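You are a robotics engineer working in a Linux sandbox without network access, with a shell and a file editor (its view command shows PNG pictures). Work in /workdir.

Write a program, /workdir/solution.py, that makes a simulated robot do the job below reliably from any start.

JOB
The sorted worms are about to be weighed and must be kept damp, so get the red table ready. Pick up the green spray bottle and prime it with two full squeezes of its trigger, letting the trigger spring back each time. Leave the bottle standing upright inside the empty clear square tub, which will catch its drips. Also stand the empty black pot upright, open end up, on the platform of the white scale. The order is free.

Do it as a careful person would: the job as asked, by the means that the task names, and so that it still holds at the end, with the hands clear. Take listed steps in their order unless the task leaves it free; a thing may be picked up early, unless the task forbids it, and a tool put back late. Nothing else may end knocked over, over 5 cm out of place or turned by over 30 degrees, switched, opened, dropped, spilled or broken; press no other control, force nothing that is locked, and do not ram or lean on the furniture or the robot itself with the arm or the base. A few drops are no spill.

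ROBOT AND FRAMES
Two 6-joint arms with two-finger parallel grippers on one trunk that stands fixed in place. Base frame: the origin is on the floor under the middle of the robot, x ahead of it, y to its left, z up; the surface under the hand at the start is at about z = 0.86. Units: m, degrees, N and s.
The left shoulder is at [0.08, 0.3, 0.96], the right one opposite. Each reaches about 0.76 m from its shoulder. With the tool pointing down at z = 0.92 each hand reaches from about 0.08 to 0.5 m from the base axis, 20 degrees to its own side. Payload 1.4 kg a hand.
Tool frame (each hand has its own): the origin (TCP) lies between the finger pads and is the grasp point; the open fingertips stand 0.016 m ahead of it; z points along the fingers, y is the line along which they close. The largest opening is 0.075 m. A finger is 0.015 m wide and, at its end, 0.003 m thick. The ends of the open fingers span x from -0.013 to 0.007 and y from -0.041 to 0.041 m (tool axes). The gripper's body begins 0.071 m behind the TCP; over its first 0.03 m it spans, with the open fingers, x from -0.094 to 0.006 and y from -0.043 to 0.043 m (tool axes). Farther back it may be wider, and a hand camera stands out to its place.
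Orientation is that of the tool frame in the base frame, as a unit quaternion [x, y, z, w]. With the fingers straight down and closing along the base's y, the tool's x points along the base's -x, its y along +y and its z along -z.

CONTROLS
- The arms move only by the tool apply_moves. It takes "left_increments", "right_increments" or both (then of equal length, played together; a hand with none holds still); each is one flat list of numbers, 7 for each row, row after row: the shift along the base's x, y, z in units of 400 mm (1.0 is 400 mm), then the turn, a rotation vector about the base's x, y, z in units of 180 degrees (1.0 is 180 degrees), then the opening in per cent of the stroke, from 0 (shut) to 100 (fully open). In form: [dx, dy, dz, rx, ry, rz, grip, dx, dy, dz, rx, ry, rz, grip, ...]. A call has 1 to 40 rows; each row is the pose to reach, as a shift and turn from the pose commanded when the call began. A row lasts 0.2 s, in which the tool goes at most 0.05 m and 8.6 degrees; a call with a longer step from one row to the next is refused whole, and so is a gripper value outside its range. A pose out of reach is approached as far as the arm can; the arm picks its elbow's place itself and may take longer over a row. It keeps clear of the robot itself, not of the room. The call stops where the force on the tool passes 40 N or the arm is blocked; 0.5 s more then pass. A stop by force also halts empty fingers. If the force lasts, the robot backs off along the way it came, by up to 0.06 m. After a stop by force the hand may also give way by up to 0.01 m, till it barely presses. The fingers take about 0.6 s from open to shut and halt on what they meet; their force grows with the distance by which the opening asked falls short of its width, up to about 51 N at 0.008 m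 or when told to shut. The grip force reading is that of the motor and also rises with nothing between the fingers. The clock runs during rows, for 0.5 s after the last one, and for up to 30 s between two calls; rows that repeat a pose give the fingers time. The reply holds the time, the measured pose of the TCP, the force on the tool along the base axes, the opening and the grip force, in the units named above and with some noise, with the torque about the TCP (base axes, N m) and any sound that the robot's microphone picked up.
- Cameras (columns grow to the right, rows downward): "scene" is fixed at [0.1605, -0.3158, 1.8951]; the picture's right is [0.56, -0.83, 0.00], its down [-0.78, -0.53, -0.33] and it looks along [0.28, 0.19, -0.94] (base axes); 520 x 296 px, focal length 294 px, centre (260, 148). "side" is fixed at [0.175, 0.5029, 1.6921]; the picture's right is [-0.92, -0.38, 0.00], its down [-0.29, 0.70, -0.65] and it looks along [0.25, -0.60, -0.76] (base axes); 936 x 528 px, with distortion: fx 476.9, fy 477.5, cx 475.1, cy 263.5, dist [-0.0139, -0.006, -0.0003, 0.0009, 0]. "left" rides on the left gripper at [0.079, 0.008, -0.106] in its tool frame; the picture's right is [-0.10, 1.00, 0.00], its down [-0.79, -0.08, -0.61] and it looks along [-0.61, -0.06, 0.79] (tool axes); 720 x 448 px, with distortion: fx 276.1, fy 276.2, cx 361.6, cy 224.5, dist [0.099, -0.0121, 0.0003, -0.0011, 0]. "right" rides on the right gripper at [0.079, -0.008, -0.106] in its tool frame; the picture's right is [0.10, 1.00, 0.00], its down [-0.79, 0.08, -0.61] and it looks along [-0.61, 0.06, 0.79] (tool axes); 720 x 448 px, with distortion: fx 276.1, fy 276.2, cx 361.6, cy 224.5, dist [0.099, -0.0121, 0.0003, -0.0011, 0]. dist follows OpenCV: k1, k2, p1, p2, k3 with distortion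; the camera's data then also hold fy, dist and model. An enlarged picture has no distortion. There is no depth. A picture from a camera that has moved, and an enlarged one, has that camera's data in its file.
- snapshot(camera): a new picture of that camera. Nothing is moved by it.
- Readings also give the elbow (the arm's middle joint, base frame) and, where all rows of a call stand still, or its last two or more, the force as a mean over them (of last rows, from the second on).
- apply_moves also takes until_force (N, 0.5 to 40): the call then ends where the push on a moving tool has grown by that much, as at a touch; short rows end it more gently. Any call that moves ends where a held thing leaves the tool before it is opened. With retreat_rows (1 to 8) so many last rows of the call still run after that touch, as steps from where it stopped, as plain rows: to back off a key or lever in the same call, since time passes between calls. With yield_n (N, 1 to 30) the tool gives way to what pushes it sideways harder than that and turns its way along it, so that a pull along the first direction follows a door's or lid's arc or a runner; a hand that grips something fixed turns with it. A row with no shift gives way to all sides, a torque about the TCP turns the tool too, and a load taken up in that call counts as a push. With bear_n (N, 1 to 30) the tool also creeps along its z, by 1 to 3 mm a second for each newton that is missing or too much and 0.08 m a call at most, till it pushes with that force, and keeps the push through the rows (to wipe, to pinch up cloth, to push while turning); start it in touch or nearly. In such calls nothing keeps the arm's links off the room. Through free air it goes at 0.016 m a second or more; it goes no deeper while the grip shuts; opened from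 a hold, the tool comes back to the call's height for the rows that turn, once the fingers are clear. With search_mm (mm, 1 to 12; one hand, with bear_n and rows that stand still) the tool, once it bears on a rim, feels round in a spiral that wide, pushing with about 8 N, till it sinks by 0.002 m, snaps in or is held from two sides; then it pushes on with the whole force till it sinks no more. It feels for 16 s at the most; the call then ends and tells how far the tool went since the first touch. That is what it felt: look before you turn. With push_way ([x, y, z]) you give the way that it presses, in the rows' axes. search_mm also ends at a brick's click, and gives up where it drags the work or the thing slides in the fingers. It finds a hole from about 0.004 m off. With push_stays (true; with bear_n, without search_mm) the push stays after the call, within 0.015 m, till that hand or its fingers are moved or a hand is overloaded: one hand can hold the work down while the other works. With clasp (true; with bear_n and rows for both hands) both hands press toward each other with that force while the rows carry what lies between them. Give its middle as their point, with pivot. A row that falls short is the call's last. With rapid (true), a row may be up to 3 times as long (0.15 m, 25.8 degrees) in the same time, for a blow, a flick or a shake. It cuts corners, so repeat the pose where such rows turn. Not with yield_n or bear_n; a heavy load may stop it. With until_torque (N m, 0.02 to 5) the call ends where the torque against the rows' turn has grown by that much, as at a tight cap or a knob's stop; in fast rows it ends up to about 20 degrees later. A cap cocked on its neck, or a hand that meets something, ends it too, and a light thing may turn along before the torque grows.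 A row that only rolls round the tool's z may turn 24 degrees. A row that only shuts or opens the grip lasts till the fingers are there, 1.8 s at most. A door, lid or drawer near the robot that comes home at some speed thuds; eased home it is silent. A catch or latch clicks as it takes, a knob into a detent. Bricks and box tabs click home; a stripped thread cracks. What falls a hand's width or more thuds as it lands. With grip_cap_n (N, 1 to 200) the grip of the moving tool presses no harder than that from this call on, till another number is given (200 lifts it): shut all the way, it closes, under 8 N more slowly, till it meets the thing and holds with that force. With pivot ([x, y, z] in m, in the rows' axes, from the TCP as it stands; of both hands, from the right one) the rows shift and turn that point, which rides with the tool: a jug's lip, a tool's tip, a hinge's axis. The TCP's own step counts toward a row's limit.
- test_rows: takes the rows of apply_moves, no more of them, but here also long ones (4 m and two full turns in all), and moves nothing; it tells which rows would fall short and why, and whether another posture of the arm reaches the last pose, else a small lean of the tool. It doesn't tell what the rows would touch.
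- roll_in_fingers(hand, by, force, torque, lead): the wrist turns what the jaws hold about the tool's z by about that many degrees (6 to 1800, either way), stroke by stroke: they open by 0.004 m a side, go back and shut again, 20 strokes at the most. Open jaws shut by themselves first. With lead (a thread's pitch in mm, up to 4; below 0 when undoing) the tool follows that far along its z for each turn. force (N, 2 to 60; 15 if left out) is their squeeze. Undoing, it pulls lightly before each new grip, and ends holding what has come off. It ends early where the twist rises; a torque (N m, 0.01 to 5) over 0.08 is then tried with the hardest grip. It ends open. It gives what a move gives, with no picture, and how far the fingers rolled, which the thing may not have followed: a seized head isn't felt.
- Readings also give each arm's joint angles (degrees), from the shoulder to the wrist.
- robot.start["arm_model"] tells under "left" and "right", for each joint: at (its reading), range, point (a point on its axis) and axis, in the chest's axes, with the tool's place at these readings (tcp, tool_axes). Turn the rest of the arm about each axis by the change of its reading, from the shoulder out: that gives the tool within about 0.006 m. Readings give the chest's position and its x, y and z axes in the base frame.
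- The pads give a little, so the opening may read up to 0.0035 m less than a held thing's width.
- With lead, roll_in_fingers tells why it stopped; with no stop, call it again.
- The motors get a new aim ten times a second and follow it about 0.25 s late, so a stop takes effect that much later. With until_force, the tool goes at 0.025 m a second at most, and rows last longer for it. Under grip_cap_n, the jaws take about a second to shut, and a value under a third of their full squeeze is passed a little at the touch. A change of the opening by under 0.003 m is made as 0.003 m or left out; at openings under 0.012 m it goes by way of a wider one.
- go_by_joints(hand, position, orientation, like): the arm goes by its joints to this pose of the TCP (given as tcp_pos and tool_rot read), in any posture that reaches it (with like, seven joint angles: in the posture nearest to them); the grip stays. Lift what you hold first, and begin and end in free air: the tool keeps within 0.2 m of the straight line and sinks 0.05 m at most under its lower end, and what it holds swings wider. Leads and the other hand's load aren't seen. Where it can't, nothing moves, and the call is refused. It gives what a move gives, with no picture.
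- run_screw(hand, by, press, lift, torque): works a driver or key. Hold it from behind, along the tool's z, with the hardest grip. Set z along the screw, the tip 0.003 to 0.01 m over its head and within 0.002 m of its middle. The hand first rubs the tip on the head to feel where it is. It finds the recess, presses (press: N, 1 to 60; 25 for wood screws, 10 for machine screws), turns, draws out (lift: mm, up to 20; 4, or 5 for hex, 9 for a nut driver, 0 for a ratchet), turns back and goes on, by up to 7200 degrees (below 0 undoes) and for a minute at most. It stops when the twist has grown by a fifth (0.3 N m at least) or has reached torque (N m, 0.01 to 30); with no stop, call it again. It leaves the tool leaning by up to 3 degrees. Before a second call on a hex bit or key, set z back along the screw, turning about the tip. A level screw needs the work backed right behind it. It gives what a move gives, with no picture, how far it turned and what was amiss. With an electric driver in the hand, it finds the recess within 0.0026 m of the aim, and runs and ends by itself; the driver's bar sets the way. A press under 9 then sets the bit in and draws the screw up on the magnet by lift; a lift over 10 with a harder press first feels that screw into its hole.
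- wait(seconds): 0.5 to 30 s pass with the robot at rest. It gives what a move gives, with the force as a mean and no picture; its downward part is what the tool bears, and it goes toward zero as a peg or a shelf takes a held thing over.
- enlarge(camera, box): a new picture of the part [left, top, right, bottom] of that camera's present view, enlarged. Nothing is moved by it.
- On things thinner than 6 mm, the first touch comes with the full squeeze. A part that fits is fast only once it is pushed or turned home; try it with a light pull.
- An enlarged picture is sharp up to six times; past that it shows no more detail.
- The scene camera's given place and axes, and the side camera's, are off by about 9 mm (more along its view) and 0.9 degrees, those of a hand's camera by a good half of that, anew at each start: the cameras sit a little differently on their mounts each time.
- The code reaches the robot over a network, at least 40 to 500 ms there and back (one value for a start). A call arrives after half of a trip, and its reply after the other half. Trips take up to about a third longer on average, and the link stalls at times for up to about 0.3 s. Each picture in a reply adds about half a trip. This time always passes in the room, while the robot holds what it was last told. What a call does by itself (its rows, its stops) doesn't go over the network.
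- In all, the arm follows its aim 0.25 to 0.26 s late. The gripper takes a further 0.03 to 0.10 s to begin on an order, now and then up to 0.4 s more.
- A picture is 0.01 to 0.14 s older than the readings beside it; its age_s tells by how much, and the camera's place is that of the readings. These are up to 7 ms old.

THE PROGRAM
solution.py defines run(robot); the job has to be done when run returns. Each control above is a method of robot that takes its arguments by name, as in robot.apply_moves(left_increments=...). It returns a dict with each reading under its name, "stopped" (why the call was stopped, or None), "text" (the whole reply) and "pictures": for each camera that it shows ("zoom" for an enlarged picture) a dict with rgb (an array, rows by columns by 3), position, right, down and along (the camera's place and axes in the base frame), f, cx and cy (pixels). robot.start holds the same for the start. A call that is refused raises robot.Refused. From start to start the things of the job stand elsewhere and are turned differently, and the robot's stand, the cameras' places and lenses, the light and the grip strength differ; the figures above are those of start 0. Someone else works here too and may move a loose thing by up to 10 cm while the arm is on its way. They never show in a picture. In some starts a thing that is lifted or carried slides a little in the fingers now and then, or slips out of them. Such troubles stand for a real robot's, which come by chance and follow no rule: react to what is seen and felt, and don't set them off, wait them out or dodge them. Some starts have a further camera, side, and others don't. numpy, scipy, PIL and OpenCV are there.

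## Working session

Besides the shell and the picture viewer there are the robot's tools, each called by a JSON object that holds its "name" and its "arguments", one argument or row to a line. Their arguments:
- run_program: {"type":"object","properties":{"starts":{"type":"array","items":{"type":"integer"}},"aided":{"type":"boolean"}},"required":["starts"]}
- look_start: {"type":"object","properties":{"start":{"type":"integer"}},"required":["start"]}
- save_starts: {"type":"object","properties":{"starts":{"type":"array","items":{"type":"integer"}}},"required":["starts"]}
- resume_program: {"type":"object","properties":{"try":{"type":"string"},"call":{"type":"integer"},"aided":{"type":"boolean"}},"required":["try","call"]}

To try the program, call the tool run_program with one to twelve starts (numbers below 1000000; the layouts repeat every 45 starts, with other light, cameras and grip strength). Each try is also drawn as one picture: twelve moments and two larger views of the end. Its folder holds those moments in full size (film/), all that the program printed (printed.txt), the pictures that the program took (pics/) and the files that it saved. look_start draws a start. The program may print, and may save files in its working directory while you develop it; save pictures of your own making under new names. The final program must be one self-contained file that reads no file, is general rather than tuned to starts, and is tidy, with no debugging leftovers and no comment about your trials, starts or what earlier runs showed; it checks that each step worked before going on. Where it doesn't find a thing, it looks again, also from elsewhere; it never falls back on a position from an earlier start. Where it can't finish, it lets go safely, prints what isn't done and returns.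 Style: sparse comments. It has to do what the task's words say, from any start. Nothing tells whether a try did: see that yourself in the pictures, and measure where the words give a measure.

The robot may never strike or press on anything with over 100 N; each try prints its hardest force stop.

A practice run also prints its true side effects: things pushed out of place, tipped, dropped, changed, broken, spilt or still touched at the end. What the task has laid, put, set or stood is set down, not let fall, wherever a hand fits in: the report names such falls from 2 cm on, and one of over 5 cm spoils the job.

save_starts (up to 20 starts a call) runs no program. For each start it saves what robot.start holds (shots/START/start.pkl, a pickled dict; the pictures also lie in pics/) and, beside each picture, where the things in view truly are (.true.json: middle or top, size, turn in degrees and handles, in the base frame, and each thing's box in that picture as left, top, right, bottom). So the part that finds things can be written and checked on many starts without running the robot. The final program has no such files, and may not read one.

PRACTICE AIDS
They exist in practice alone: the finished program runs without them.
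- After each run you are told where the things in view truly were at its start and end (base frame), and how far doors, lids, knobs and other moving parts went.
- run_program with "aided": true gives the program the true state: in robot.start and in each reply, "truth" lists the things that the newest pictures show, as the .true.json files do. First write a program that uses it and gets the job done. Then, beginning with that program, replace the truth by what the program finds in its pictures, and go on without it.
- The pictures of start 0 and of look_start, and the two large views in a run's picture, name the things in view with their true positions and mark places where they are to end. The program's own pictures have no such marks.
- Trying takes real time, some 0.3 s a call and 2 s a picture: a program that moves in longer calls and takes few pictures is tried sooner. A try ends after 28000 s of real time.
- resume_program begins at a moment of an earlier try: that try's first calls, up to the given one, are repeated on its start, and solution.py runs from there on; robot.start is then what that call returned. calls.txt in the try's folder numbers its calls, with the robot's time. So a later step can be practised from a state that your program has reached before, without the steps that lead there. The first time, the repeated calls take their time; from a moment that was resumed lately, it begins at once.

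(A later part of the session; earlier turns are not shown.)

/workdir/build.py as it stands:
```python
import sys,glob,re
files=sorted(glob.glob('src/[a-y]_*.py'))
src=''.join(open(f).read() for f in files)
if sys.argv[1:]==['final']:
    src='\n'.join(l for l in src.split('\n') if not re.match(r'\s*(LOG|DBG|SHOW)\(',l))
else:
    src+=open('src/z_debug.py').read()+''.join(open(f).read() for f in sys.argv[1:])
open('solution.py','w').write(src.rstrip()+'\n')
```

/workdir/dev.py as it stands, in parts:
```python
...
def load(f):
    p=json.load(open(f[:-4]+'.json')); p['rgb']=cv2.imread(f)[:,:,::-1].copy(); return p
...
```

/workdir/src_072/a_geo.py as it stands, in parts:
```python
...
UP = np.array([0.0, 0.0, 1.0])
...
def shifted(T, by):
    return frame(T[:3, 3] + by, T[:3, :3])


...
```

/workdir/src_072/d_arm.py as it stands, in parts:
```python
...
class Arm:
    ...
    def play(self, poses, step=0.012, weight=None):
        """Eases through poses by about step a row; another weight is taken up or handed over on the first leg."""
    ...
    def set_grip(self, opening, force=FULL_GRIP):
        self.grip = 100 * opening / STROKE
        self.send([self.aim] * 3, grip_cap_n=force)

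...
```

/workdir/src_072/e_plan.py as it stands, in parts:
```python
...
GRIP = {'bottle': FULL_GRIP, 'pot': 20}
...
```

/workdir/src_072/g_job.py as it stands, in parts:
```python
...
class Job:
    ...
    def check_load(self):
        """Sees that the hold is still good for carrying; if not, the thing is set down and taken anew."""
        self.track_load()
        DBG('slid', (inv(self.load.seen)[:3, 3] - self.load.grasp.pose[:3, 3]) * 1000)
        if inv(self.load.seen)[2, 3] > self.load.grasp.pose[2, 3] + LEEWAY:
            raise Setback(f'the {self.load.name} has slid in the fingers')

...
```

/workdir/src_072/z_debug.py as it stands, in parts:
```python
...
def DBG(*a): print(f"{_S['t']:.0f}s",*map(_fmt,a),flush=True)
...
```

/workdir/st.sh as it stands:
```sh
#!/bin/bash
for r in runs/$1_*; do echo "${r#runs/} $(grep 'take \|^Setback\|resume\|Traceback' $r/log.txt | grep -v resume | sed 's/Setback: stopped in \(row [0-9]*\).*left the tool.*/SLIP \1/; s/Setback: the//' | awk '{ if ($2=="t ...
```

```bash
cd /workdir && ./st.sh 072; grep -n "load\|slid\|Setback" runs/072_start223/log.txt | head -50
```

```text
072_start134 lb14,a10 rb20,a0 lp13,a75 [SLIP row 12] lp13,a0  | The job is done.
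072_start177 rb14,a-90 rb20,a0 lp13,a-15 [SLIP row 7] lp13,a-15 [ pot has slid in the fingers] lp13,a0  | The job is done.
072_start178 rb14,a-30 rb20,a0 lp13,a30 [SLIP row 8] lp13,a-15  | The job is done.
072_start183 rb20,a-180 rb14,a100 rb20,a0 lp13,a0 [SLIP row 15] lp13,a0  | The job is done.
072_start211 rb20,a0 rb20,a0 [SLIP row 27] rb20,a0 lp13,a0  | The job is done.
072_start223 rb14,a-30 [Setback: stopped in row 11 (right hand): the arm was blocked] rb20,a0 [SLIP row 8] rb20,a0 [ left camera does not see the bottle where it was] rb20,a0 lp13,a0  | The job is done.
27:80s load 0.032 [-4.3  2.8 -0.1] [ 2.8  1.8 -5.9]
28:80s slid [ 5.4 -3.2  2.8]
43:98s load 0.032 [-0.7 -0.2 -2.5] [ -1.9   2.4 -15.8]
44:98s slid [ 6.1 -3.   5.3]
50:Setback: stopped in row 11 (right hand): the arm was blocked; the commanded pose is now the measured one
96:162s load 0.0238 [-0.1 -0.3  0.8] [ 1.6 -3.1 -0.7]
97:162s slid [ 2.4  0.5 -1.4]
113:174s load 0.0238 [-0.1  0.4  0.2] [ 0.4 -0.6  1.3]
114:174s slid [ 2.5  0.1 -1.6]
120:Setback: stopped in row 8 (right hand): the held thing left the tool; the commanded pose is now the measured one
158:224s load 0.0238 [-0.6  1.3  0.2] [0.7 0.3 0.1]
159:224s slid [3.2 0.6 0.3]
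175:233s load 0.0238 [ 0.1  0.3 -0.7] [-1.2  0.   0.2]
176:233s slid [3.1 0.3 1. ]
179:236s load 0.0238 [0.2 0.1 0.3] [ 0.4 -0.1  0.1]
180:236s slid [3.  0.3 0.7]
200:Setback: the left camera does not see the bottle where it was
248:331s load 0.0238 [ 0.1 -0.4  0.7] [ 1.  -0.2  0.1]
249:331s slid [1.1 0.1 0.1]
265:339s load 0.0238 [-0.1  0.1  0.1] [ 0.4 -0.2  0.1]
266:339s slid [ 1.2 -0.  -0. ]
269:343s load 0.0238 [-1.3  0.1  0.5] [ 1.1 -0.1  0.3]
270:343s slid [ 2.5 -0.1 -0.5]
294:378s load 0.0238 [ 0.2 -0.7 -3.6] [ 0.5  1.2 -0.7]
295:378s slid [2.4 0.6 3.1]
307:388s load 0.0238 [-1.6  0.3  0.5] [ 0.4 -0.9  0.2]
316:398s load 0.0238 [ 0.5 -0.4 -0.1] [ 0.1  0.3 -0.5]
359:455s load 0.0139 [ 0.4  7.9 -3.9] [-1.3  1.8 -3.5]
360:455s slid [-0.9 -5.4  1.3]
363:459s load 0.0136 [-0.1  0.2  0.7] [ 0.4 -0.3  0.8]
364:459s slid [-0.8 -5.6  0.6]
376:469s load 0.0136 [-0.8 -0.5  0.1] [ 0.6 -0.4 -0. ]
394:484s load 0.0136 [ 0.3 -0.  -0.2] [-0.1 -0.  -0.4]
```

```bash
cd /workdir && sed -n 25,75p runs/072_start223/log.txt | cut -c1-220; sed -n 180,215p runs/072_start223/log.txt | cut -c1-220
```

```text
80s shut 0.032
   #15 track bottle 0.34 (0.704,-0.115,0.881 y83 t5) d[-7.1  1.7 -0.5]
80s load 0.032 [-4.3  2.8 -0.1] [ 2.8  1.8 -5.9]
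80s slid [ 5.4 -3.2  2.8]
   #16 scene align bottle 0.62 (0.720,-0.115,0.869 y69 t1) d[ 4.5 -4.3  9.2]
80s align scene bottle 0.6224 [-32.9   5.5   0. ]
   #17 scene unmoved scale 0.93 (0.796,0.084,0.862 y100 t0) d[-0.1 -0.6  0.9]
80s steady scene scale [0.93, 0.51, 0.47]
   #18 scene unmoved tub 0.91 (0.516,-0.193,0.860 y59 t0) d[-1.2 -2.  -0. ]
80s steady scene tub [0.9, 0.52, 0.45]
   #19 side align bottle 0.54 (0.710,-0.101,0.865 y68 t0) d[ 2.7 -1.1  4.5]
80s align side bottle 0.5408 [-23.   -6.4   0. ]
   #20 side unmoved scale 0.92 (0.786,0.095,0.861 y100 t0) d[-0.1  0.5  0.3]
80s steady side scale [0.92, 0.4, 0.39]
   #21 side unmoved tub 0.61 (0.510,-0.174,0.861 y58 t0) d[-0.2 -0.   0.3]
80s steady side tub [0.62, 0.29]
80s observe {bottle:(0.689,-0.114,0.860 y83 t3) pot:(0.462,0.387,0.860 y-1 t0) scale:(0.763,0.089,0.861 y100 t0) tub:(0.485,-0.184,0.860 y59 t0)} {scale:2 tub:2}
   #22 track bottle 0.24 (0.511,0.017,0.924 y1 t5) d[-9.4 -6.  -2.3]
98s load 0.032 [-0.7 -0.2 -2.5] [ -1.9   2.4 -15.8]
98s slid [ 6.1 -3.   5.3]
  STOPPED stopped in row 11 (right hand): the arm was blocked; the commanded pose is now the measured one
  TEXT stops so far: 1
  TEXT stopped in row 11 (right hand): the arm was blocked; the commanded pose is now the measured one
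102s resume left [-0.4 -0.5 -1.8]
102s resume right [ -1.2  -2.2 -54.6]
Setback: stopped in row 11 (right hand): the arm was blocked; the commanded pose is now the measured one
  TEXT stops so far: 1
  TEXT stops so far: 1
110s lower -6 [-0.1  0.9  4.7] [ 1.5 -0.7  0.2]
  TEXT stops so far: 1
112s lower -14 [0.2 0.7 4.2] [ 1.7 -1.5  0. ]
  TEXT stops so far: 1
  TEXT stops so far: 1
115s let go [ 0.  -1.   1.4]
  TEXT stops so far: 1
  TEXT stops so far: 1
126s parked right [-0.1  2.8 -3.3]
   #23 scene bottle 0.65 (0.532,0.015,0.865 y12 t1) d[0.5 2.6 4.9]
   #24 scene pot 0.72 (0.493,0.382,0.876 y-0 t0) d[-0.8 -1.5 15.8]
   #25 scene scale 0.94 (0.790,0.088,0.878 y100 t0) d[-6.5  4.1 16.8]
   #26 scene tub 0.91 (0.517,-0.183,0.876 y59 t0) d[ 0.   9.7 15.9]
   #27 side bottle 0.58 (0.527,0.026,0.860 y11 t0) d[0.2 0.3 0.5]
   #28 side pot 0.57 (0.490,0.395,0.867 y6 t0) d[-1.   3.9  6.9]
   #29 side scale 0.85 (0.786,0.095,0.861 y100 t0) d[-0.9  1.1  1.3]
   #30 side tub 0.96 (0.510,-0.173,0.861 y59 t0) d[-0.2  1.7  1.1]
126s observe {bottle:(0.521,0.012,0.860 y12 t0) pot:(0.483,0.380,0.860 y-0 t0) scale:(0.783,0.082,0.861 y100 t0) tub:(0.505,-0.192,0.860 y59 t0)} {bottle:2 pot:2 scale:2 tub:2}
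  TEXT stops so far: 1
   #31 track bottle 0.56 (0.522,0.041,0.887 y14 t4) d[ 1.3 29.6 27.3]
   #32 scene align bottle 0.63 (0.535,0.001,0.873 y11 t4) d[ 0.5 -7.3 13.1]
140s align scene bottle 0.6255 [-13.4  29.6   0. ]
   #33 side align bottle 0.53 (0.527,0.026,0.860 y11 t0) d[ 0.7 -0.2 -0.2]
236s slid [3.  0.3 0.7]
  TEXT stops so far: 1
  TEXT stops so far: 1
  TEXT stops so far: 1
   #69 track bottle 0.56 (0.533,0.035,0.890 y80 t2) d[10.8 10.8 -5.8]
  TEXT stops so far: 1
  TEXT stops so far: 1
   #70 track bottle 0.52 (0.530,0.037,0.890 y80 t2) d[-3.6  1.2 -0.5]
  TEXT stops so far: 1
   #71 track bottle 0.38 (0.528,0.036,0.891 y79 t3) d[-1.3 -1.   1.4]
253s grasp error [ 0.  -2.1  1.6] [-0.2  0.9 -1.1]
  TEXT heard: click
  TEXT stops so far: 1
255s squeezed 0.0286 True
  TEXT stops so far: 1
  TEXT stops so far: 1
  TEXT stops so far: 1
  TEXT stops so far: 1
  TEXT stops so far: 1
   #72 track bottle 0.23 (0.535,0.056,0.896 y82 t5) d[ 6.5 20.3  5.2]
Setback: the left camera does not see the bottle where it was
  TEXT stops so far: 1
264s let go [-1.  -7.2 -0.4]
  TEXT stops so far: 1
  TEXT stops so far: 1
274s parked left [-0.6 -1.7 -4.6]
  TEXT stops so far: 1
  TEXT stops so far: 1
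  TEXT stops so far: 1
  TEXT stops so far: 1
  TEXT stops so far: 1
284s lower -6 [-1.5  0.1  1.7] [ 0.6 -0.9  0. ]
  TEXT stops so far: 1
286s lower -14 [-2.9  0.5  0.9] [ 0.8 -1.3  0.6]
  TEXT stops so far: 1
  TEXT stops so far: 1
```

View /workdir/runs/072_start223/film.png

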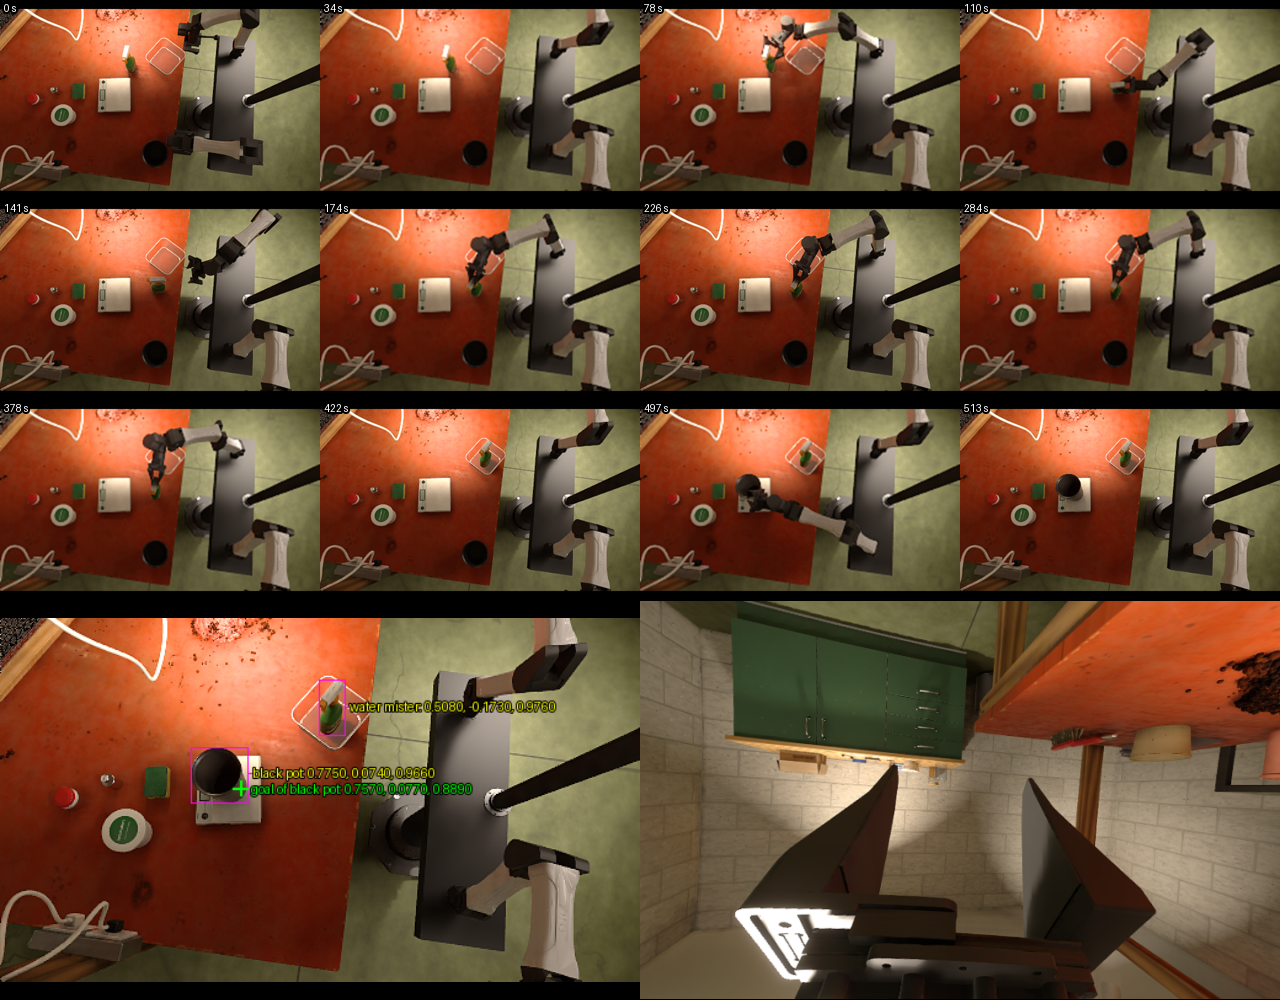

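```bash
cd /workdir && cat src/z_debug.py | head -80; cat mv.py; cat mvs.py; ls runs/072_start223 | head -20
```

```text
np.set_printoptions(precision=1,suppress=True,linewidth=200)
_S=dict(n=0,t=0,calls=0,truth={})
def LOG(arm,part,reply):
    _S['t']=reply.get('time',_S['t'])
    if part is not None:
        import pickle
        _S.setdefault('moves',[]).append(dict(t=_S['t'],hand=arm.hand,aim=arm.joints(part[-1])[0],read=arm.joints(arm.pose)[0],pose=arm.pose,goal=arm.goal,w=arm.weight,load=len(arm.load),force=np.array(reply[arm.hand+'_ft_force']),torque=reply[arm.hand+'_wrist_torque'],trim=arm.trim,opening=arm.opening,n=len(part),lever=(arm.pose[:3,3]-arm.skeleton(arm.joints(arm.pose)[0])[:3])@spin('z',arm.joints(arm.pose)[0][0])[:,0]))
        pickle.dump(_S['moves'],open('moves.pkl','wb'))
    if 'out of reach' in reply['text']: print('  OUT OF REACH',[l for l in reply['text'].split('\n') if 'reach' in l][:1])
    if reply.get('stopped'): print('  STOPPED',reply['stopped'])
    for l in reply['text'].split('\n'):
        if not any(l.startswith(k) for k in('time','left','right','chest')) and l.strip() and part is not None: print('  TEXT',l[:200])
    for t in reply.get('truth',None) or []:
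        if t['name'] in('water mister','black pot') and part is None:
            new=(t.get('centre'),t.get('yaw'),t.get('tilt'),t.get('foot_top_z'))
            if _S['truth'].get(t['name'])!=new: print('    truth',t['name'][:5],*new)
            _S['truth'][t['name']]=new
def tilt(T): return np.degrees(np.arccos(np.clip(T[2, 2], -1, 1)))
def _fmt(a):
    if isinstance(a,dict): return '{'+' '.join(f'{k}:{_fmt(v)}' for k,v in a.items())+'}'
    if isinstance(a,np.ndarray) and a.shape==(4,4): return f'({a[0,3]:.3f},{a[1,3]:.3f},{a[2,3]:.3f} y{bearing(a[:,0]):.0f} t{tilt(a):.0f})'
    if isinstance(a,Grasp): return f'z{a.pose[2,3]:.3f} a{wrap(bearing(a.pose[:,1])-90):.0f} p{-np.degrees(np.arcsin(a.pose[2,2])):.0f}'
    if isinstance(a,float): return f'{a:.4g}'
    return str(a)
def DBG(*a): print(f"{_S['t']:.0f}s",*map(_fmt,a),flush=True)
_init=View.__init__
def _keep(self,picture,pose=None): _init(self,picture,pose); self.picture=picture
View.__init__=_keep
def SHOW(tag,view,name,T,match,expected,spread=None,pivot=None):
    shape=POT_CLOSE if name=='pot' and spread else THINGS[name].shape; _S['n']+=1
    import pickle
    pickle.dump(dict(tag=tag,picture={**view.picture,'rgb':cv2.imencode('.jpg',view.picture['rgb'],[1,97])[1]},pose=view.pose,name=name,T=T,match=match,expected=expected,spread=spread,pivot=pivot),open(f"v{_S['n']:03d}.pkl",'wb'))
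    im=(255*np.clip(view.rgb[:,:,::-1]/255,0,1)**.7).astype(np.uint8).copy()
    if T is not None:
        X,n,c=shape.outline(view,T,4)
        for u in view.project(apply(T,X)):
            if abs(u).max()<5000: cv2.circle(im,tuple(np.round(u).astype(int).tolist()),1,(255,255,0),-1)
    if tag.startswith('track'): im=im[::-1,::-1].copy()
    im=cv2.resize(im,(520,320),interpolation=cv2.INTER_AREA)
    cv2.putText(im,f"{_S['n']} {_S['t']:.0f}s {tag} {name} {match:.2f}",(4,18),0,.6,(0,255,255),2)
    cv2.imwrite(f"v{_S['n']:03d}_{tag.split()[0]}.jpg",im)
    print(f"   #{_S['n']} {tag} {name} {match:.2f} {_fmt(T)} d{offset(expected,T)[:3]*1000}")
_run=run
def run(robot):
    import io,contextlib,traceback,sys
    with open('log.txt','w') as f, contextlib.redirect_stdout(f):
        try: _run(robot)
        except Exception: traceback.print_exc(file=f)
    print(open('log.txt').read().strip().split('\n')[-1][-200:])
import sys,pickle,glob,numpy as np
np.set_printoptions(precision=1,suppress=True,linewidth=220)
d=sorted(glob.glob('runs/'+sys.argv[1]+'*'))[-1]
for m in pickle.load(open(d+'/moves.pkl','rb')):
    if float(sys.argv[2])<=m['t']<=float(sys.argv[3]):
        print(f"{m['t']:.1f} {m['hand'][0]} n{m['n']} w{m['w']:.1f} read",m['read'],'aim-read',m['aim']-m['read'],'err',(m['pose'][:3,3]-m['goal'][:3,3])*1000,'F',m['force'],'lev',m['lever']*100)
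import pickle,numpy as np,sys
np.set_printoptions(precision=1,suppress=True,linewidth=220)
M=pickle.load(open(f'runs/{sys.argv[1]}/moves.pkl','rb'))
for m in M:
    if float(sys.argv[2])<=m['t']<=float(sys.argv[3]):
        print(f"{m['t']:.0f}",m['hand'][0],'n',m['n'],'aim',m['aim'],'read',m['read'],'p',np.round(m['pose'][:3,3],3).tolist(),'g',np.round(m['goal'][:3,3],3).tolist(),'F',m['force'],'o',m['opening'])
calls.txt
film
film.png
log.txt
moves.pkl
pics
printed.txt
solution.py
v001.pkl
v001_scene.jpg
v002.pkl
v002_scene.jpg
v003.pkl
v003_scene.jpg
v004.pkl
v004_scene.jpg
v005.pkl
v005_side.jpg
v006.pkl
v006_side.jpg
```

```bash
cd /workdir && python3 mvs.py 072_start223 74 126; cat runs/072_start223/calls.txt | sed -n 40,75p | cut -c1-200
```

```text
75 r n 9 aim [  3.9  51.5  53.1 -20.   55.4  -0.7] read [  3.7  50.6  53.7 -20.1  55.8  -0.8] p [0.69, -0.122, 1.039] g [0.694, -0.123, 1.025] F [-11.3  -1.8  -0.2] o 0.0751
76 r n 2 aim [  3.8  53.4  52.2 -20.4  55.5  -0.8] read [  3.8  52.7  52.8 -20.1  55.6  -0.7] p [0.694, -0.121, 1.022] g [0.694, -0.123, 1.025] F [-7.7 -0.8 -0.1] o 0.0751
78 r n 2 aim [  3.7  53.3  51.9 -20.3  55.7  -0.8] read [  3.7  52.7  52.4 -20.4  55.7  -0.7] p [0.695, -0.122, 1.027] g [0.694, -0.123, 1.025] F [-6.8 -0.1  0.6] o 0.0751
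80 r n 3 aim [  3.7  53.3  51.9 -20.3  55.7  -0.8] read [  3.7  52.9  51.9 -20.3  55.8  -0.5] p [0.695, -0.121, 1.027] g [0.694, -0.123, 1.025] F [-5.8 -0.5  0.1] o 0.032
98 r n 34 aim [ 51.3  27.4  81.1 -30.3 -58.5 -10.2] read [ 51.   28.4  82.2 -24.8 -58.1  -9.1] p [0.513, 0.029, 1.072] g [0.511, 0.03, 1.057] F [ 0.6  0.4 -2.9] o 0.032
102 r n 11 aim [ 47.4  21.6  93.5 -40.1 -38.9  -8.4] read [ 47.8  24.7  94.9 -30.9 -39.2  -7.3] p [0.51, 0.034, 1.036] g [0.512, 0.03, 1.049] F [-1.3 -0.7 -0.7] o 0.032
107 r n 6 aim [ 48.1  23.6  95.8 -44.3 -39.5  -8.5] read [ 48.   24.7  96.9 -37.6 -39.4  -7.7] p [0.508, 0.033, 1.045] g [0.507, 0.033, 1.029] F [ 1.5  0.8 -3.9] o 0.032
110 r n 14 aim [ 48.1  26.6  98.1 -38.7 -39.5  -8.5] read [ 48.1  25.7  97.7 -38.6 -39.3  -7.9] p [0.507, 0.033, 1.034] g [0.507, 0.033, 1.023] F [-0.9 -1.4  2.7] o 0.032
112 r n 4 aim [ 48.1  27.6  98.7 -40.3 -39.5  -8.5] read [ 48.1  26.2  98.  -40.6 -39.4  -8.5] p [0.508, 0.033, 1.033] g [0.507, 0.033, 1.015] F [-0.5 -1.8  3.7] o 0.032
114 r n 4 aim [ 48.1  26.2  98.  -40.6 -39.4  -8.5] read [ 48.1  26.1  98.2 -40.8 -39.5  -8.4] p [0.507, 0.033, 1.034] g [0.508, 0.033, 1.033] F [-1.2 -1.5 -1.9] o 0.032
115 r n 3 aim [ 48.1  26.2  98.  -40.6 -39.4  -8.5] read [ 48.1  26.2  98.2 -41.2 -39.6  -8.5] p [0.508, 0.032, 1.035] g [0.508, 0.033, 1.033] F [-1.2 -0.1  0.2] o 0.0751
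118 r n 9 aim [ 56.3  16.  113.4 -46.7 -47.6  -9.8] read [ 56.2  17.  112.9 -46.5 -47.5  -9.5] p [0.43, 0.024, 1.028] g [0.428, 0.022, 1.033] F [ 3.3  2.8 -0.7] o 0.0751
126 r n 27 aim [-80.  -26.3  92.5  53.8   0.   -0. ] read [-79.7 -26.6  92.9  54.3  -0.4   0.1] p [0.115, -0.612, 1.137] g [0.115, -0.615, 1.14] F [-0.2  2.9 -3.9] o 0.0751
40 98.5 s snapshot
41 102.5 s apply_moves
42 103.6 s go_by_joints
43 104.7 s go_by_joints
44 106.8 s apply_moves
45 110.5 s apply_moves
46 112.1 s apply_moves
47 113.8 s apply_moves
48 115.4 s apply_moves
49 118.1 s apply_moves
50 125.7 s apply_moves
51 126.1 s snapshot
52 126.9 s enlarge
53 127.6 s enlarge
54 128.4 s enlarge
55 129.2 s enlarge
56 129.7 s snapshot
57 131.1 s enlarge
58 131.9 s enlarge
59 133.0 s enlarge
60 133.9 s enlarge
61 140.1 s apply_moves
62 140.4 s snapshot
63 141.1 s snapshot
64 141.6 s enlarge
65 142.2 s snapshot
66 142.7 s enlarge
67 146.2 s apply_moves
68 146.6 s snapshot
69 148.2 s apply_moves
70 149.4 s apply_moves
71 152.1 s apply_moves
72 153.4 s apply_moves
73 153.7 s snapshot
74 155.4 s apply_moves
75 156.8 s apply_moves
```

```bash
cd /workdir && cat > x_stale.py <<'E'

_turn=Job.turn_bottle
def _stale(self):
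    if getattr(self,'staled',False): return _turn(self)
    self.staled=True
    arm=self.load.arm
    arm.set_grip(0.06)
    arm.play([shifted(arm.goal,0.05*UP)])
    arm.set_grip(0, GRIP['bottle'])
    DBG('STALE',arm.opening)
    self.check_load()
    _turn(self)
Job.turn_bottle=_stale
_todo=Job.left_to_do
def _until(self): return [] if getattr(self,'staled',False) else _todo(self)
Job.left_to_do=_until
E
python3 build.py x_stale.py && grep -n "^GRIP\|^LEEWAY\|^HELD\|^FAR\|^NEAR\|^CLOSE" -A1 src/*.py | head -30
```

```text
src/e_plan.py:18:GRIP = {'bottle': FULL_GRIP, 'pot': 20}
src/e_plan.py:19:LEEWAY = 0.011  # how far a thing may slide down in the fingers
src/e_plan.py-20-
--
src/f_eyes.py:5:FAR = 0.03, 0.03, 0.02, 4, 4, 12
src/f_eyes.py:6:NEAR = 0.01, 0.01, 0.008, 2, 2, 6
src/f_eyes.py:7:CLOSE = 0.004, 0.004, 0.004, 1.5, 1.5, 4
src/f_eyes.py:8:HELD = 0.004, 0.004, 0.007, 7, 7, 7
src/f_eyes.py-9-Sighting = namedtuple('Sighting', 'pose match lookout')
```

{"name": "run_program", "arguments": {
  "starts": [223,134,177]
}}

```text
start 223: the program ran to its end; ended at 117 s after 53 calls; force stops 0; side effects: none; picture: runs/073_start223/film.png
truly, at the start (base frame, m): water mister middle [0.71, -0.11, 0.972], turned -92.0 degrees; water mister trigger middle [0.711, -0.079, 1.04], turned to -0.0 degrees (shut 0.0, open 20.0); weigh tub top [0.504, -0.191, 0.864], turned -31.0 degrees; black pot middle [0.485, 0.377, 0.936], turned 115.0 degrees; scale platform top [0.757, 0.077, 0.889], turned 100.0 degrees; clear weighing tub middle [0.504, -0.191, 0.899], turned -31.0 degrees
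truly, at the end (base frame, m): water mister middle [0.72, -0.13, 0.972], turned -123.0 degrees; water mister trigger middle [0.736, -0.104, 1.04], turned to -0.0 degrees (shut 0.0, open 20.0); weigh tub top [0.504, -0.191, 0.864], turned -31.0 degrees; black pot middle [0.485, 0.377, 0.936], turned 115.0 degrees; scale platform top [0.757, 0.077, 0.889], turned 100.0 degrees
truly, parts that move: water mister trigger turns from 0 (shut) to 20 (open) degrees: -0 at the start, -0 to -0 on the way, -0 at the end; scale power key slides from 0 (shut) to 2 (open) mm: -0 at the start, -0 to -0 on the way, -0 at the end; tare key slides from 0 (shut) to 2 (open) mm: -0 at the start, -0 to -0 on the way, -0 at the end; big lamp turns from -30 (shut) to 30 (open) degrees: -0 at the start, -0 to -0 on the way, -0 at the end
The job is done.

start 134: the program ran to its end; ended at 131 s after 55 calls; force stops 0; side effects: none; picture: runs/073_start134/film.png
truly, at the start (base frame, m): water mister middle [0.671, -0.084, 0.972], turned 109.0 degrees; water mister trigger middle [0.681, -0.113, 1.04], turned to -0.0 degrees (shut 0.0, open 20.0); weigh tub top [0.481, -0.261, 0.864], turned 132.0 degrees; black pot middle [0.451, 0.362, 0.936], turned 146.0 degrees; scale platform top [0.772, 0.118, 0.889], turned 155.0 degrees; clear weighing tub middle [0.481, -0.261, 0.899], turned 132.0 degrees; tare key middle [0.737, 0.236, 0.882], slid to -0.0 (shut 0.0, open 0.002); scale middle [0.782, 0.139, 0.875], turned 155.0 degrees
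truly, at the end (base frame, m): water mister middle [0.672, -0.084, 0.972], turned 110.0 degrees; water mister trigger middle [0.682, -0.113, 1.04], turned to -0.0 degrees (shut 0.0, open 20.0); weigh tub top [0.481, -0.261, 0.864], turned 132.0 degrees; black pot middle [0.451, 0.362, 0.936], turned 146.0 degrees; scale platform top [0.772, 0.118, 0.889], turned 155.0 degrees
truly, parts that move: water mister trigger turns from 0 (shut) to 20 (open) degrees: -0 at the start, -0 to -0 on the way, -0 at the end; tare key slides from 0 (shut) to 2 (open) mm: -0 at the start, -0 to -0 on the way, -0 at the end; scale power key slides from 0 (shut) to 2 (open) mm: -0 at the start, -0 to -0 on the way, -0 at the end
The job is done.

start 177: the program ran to its end; ended at 129 s after 58 calls; force stops 0; side effects: none; picture: runs/073_start177/film.png
truly, at the start (base frame, m): water mister middle [0.668, -0.107, 0.972], turned -67.0 degrees; water mister trigger middle [0.656, -0.079, 1.04], turned to -0.0 degrees (shut 0.0, open 20.0); weigh tub top [0.5, -0.358, 0.864], turned -9.0 degrees; black pot middle [0.525, 0.303, 0.936], turned -59.0 degrees; scale platform top [0.765, 0.174, 0.889], turned -6.0 degrees; clear weighing tub middle [0.5, -0.358, 0.899], turned -9.0 degrees; scale power key middle [0.675, 0.091, 0.882], slid to -0.0 (shut 0.0, open 0.002)
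truly, at the end (base frame, m): water mister middle [0.667, -0.109, 0.972], turned -64.0 degrees; water mister trigger middle [0.654, -0.081, 1.04], turned to -0.0 degrees (shut 0.0, open 20.0); weigh tub top [0.5, -0.358, 0.864], turned -9.0 degrees; black pot middle [0.525, 0.303, 0.936], turned -59.0 degrees; scale platform top [0.765, 0.174, 0.889], turned -6.0 degrees
truly, parts that move: water mister trigger turns from 0 (shut) to 20 (open) degrees: -0 at the start, -0 to -0 on the way, -0 at the end; scale power key slides from 0 (shut) to 2 (open) mm: -0 at the start, -0 to -0 on the way, -0 at the end; tare key slides from 0 (shut) to 2 (open) mm: -0 at the start, -0 to -0 on the way, -0 at the end
The job is done.
```

```bash
cd /workdir && for s in 223 134 177; do echo == $s; sed -n '/STALE/,$p' runs/073_start$s/log.txt | grep -v "scene\|side" | cut -c1-200; done
```

```text
== 223
89s STALE 0.0313
   #16 track bottle 0.28 (0.716,-0.094,0.898 y75 t12) d[ 20.8  22.4 -13.9]
89s load 0.0313 [ -1.8  -0.8 -16.8] [  9.   -6.2 -12.4]
89s slid [ 7.5 -2.9 18.2]
Setback: the bottle has slid in the fingers
  STOPPED stopped in row 15 (right hand): the held thing left the tool; the commanded pose is now the measured one
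  TEXT stopped in row 15 (right hand): the held thing left the tool; the commanded pose is now the measured one
95s resume left [ 0.1 -0.7 -1.3]
95s resume right [-0.1  0.5 -0.4]
Setback: stopped in row 15 (right hand): the held thing left the tool; the commanded pose is now the measured one
99s let go [-0.2  0.2 -0.4]
109s parked right [ 2.6 -2.8 -0.6]
109s observe {bottle:(0.717,-0.138,0.860 y57 t0) pot:(0.482,0.379,0.860 y2 t0) scale:(0.783,0.081,0.861 y100 t0) tub:(0.505,-0.192,0.860 y59 t0)} {bottle:2 pot:2 scale:2 tub:2}
The job is done.
== 134
95s STALE 0.0324
   #16 track bottle 0.22 (0.673,-0.045,0.887 y-67 t13) d[ 5.9 26.3  0.6]
   #17 track bottle 0.43 (0.668,-0.072,0.852 y-69 t5) d[ 0.4 -0.1 -7.5]
95s load 0.0324 [  0.9   0.1 -33.5] [-0.2 -1.2  0. ]
Setback: the bottle is not held well
101s lower -6 [-0.7 -1.5  2.4] [ 0.4 -0.6  0.1]
103s lower -14 [-0.4 -1.6  2.2] [-0.2 -1.2  0. ]
107s let go [ 0.5 -1.4  0. ]
120s parked left [-0.6 -2.6  3.9]
120s observe {bottle:(0.671,-0.074,0.861 y-71 t0) pot:(0.452,0.372,0.861 y-2 t0) scale:(0.791,0.144,0.866 y154 t0) tub:(0.479,-0.259,0.863 y41 t0)} {bottle:2 pot:2 scale:2 tub:2}
The job is done.
== 177
97s STALE 0.0325
   #17 track bottle 0.34 (0.677,-0.124,0.886 y115 t5) d[ 14.9   4.8 -15.5]
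97s load 0.0325 [  0.1  -4.8 -16.5] [ 1.2 -3.7  0.8]
97s slid [ 0.1  3.4 13.6]
Setback: the bottle has slid in the fingers
103s lower -6 [-0.4 -0.   1.9] [ 0.4 -1.1  0.2]
105s lower -14 [ 0.1 -0.   1.6] [ 0.7 -2.1  0.2]
108s let go [-0.4  0.1  0.6]
119s parked right [ 3.  -0.4 -3.8]
119s observe {bottle:(0.665,-0.106,0.860 y117 t0) pot:(0.514,0.314,0.860 y2 t0) scale:(0.754,0.165,0.861 y-5 t0) tub:(0.497,-0.349,0.860 y82 t0)} {bottle:2 pot:2 scale:2 tub:2}
The job is done.
```

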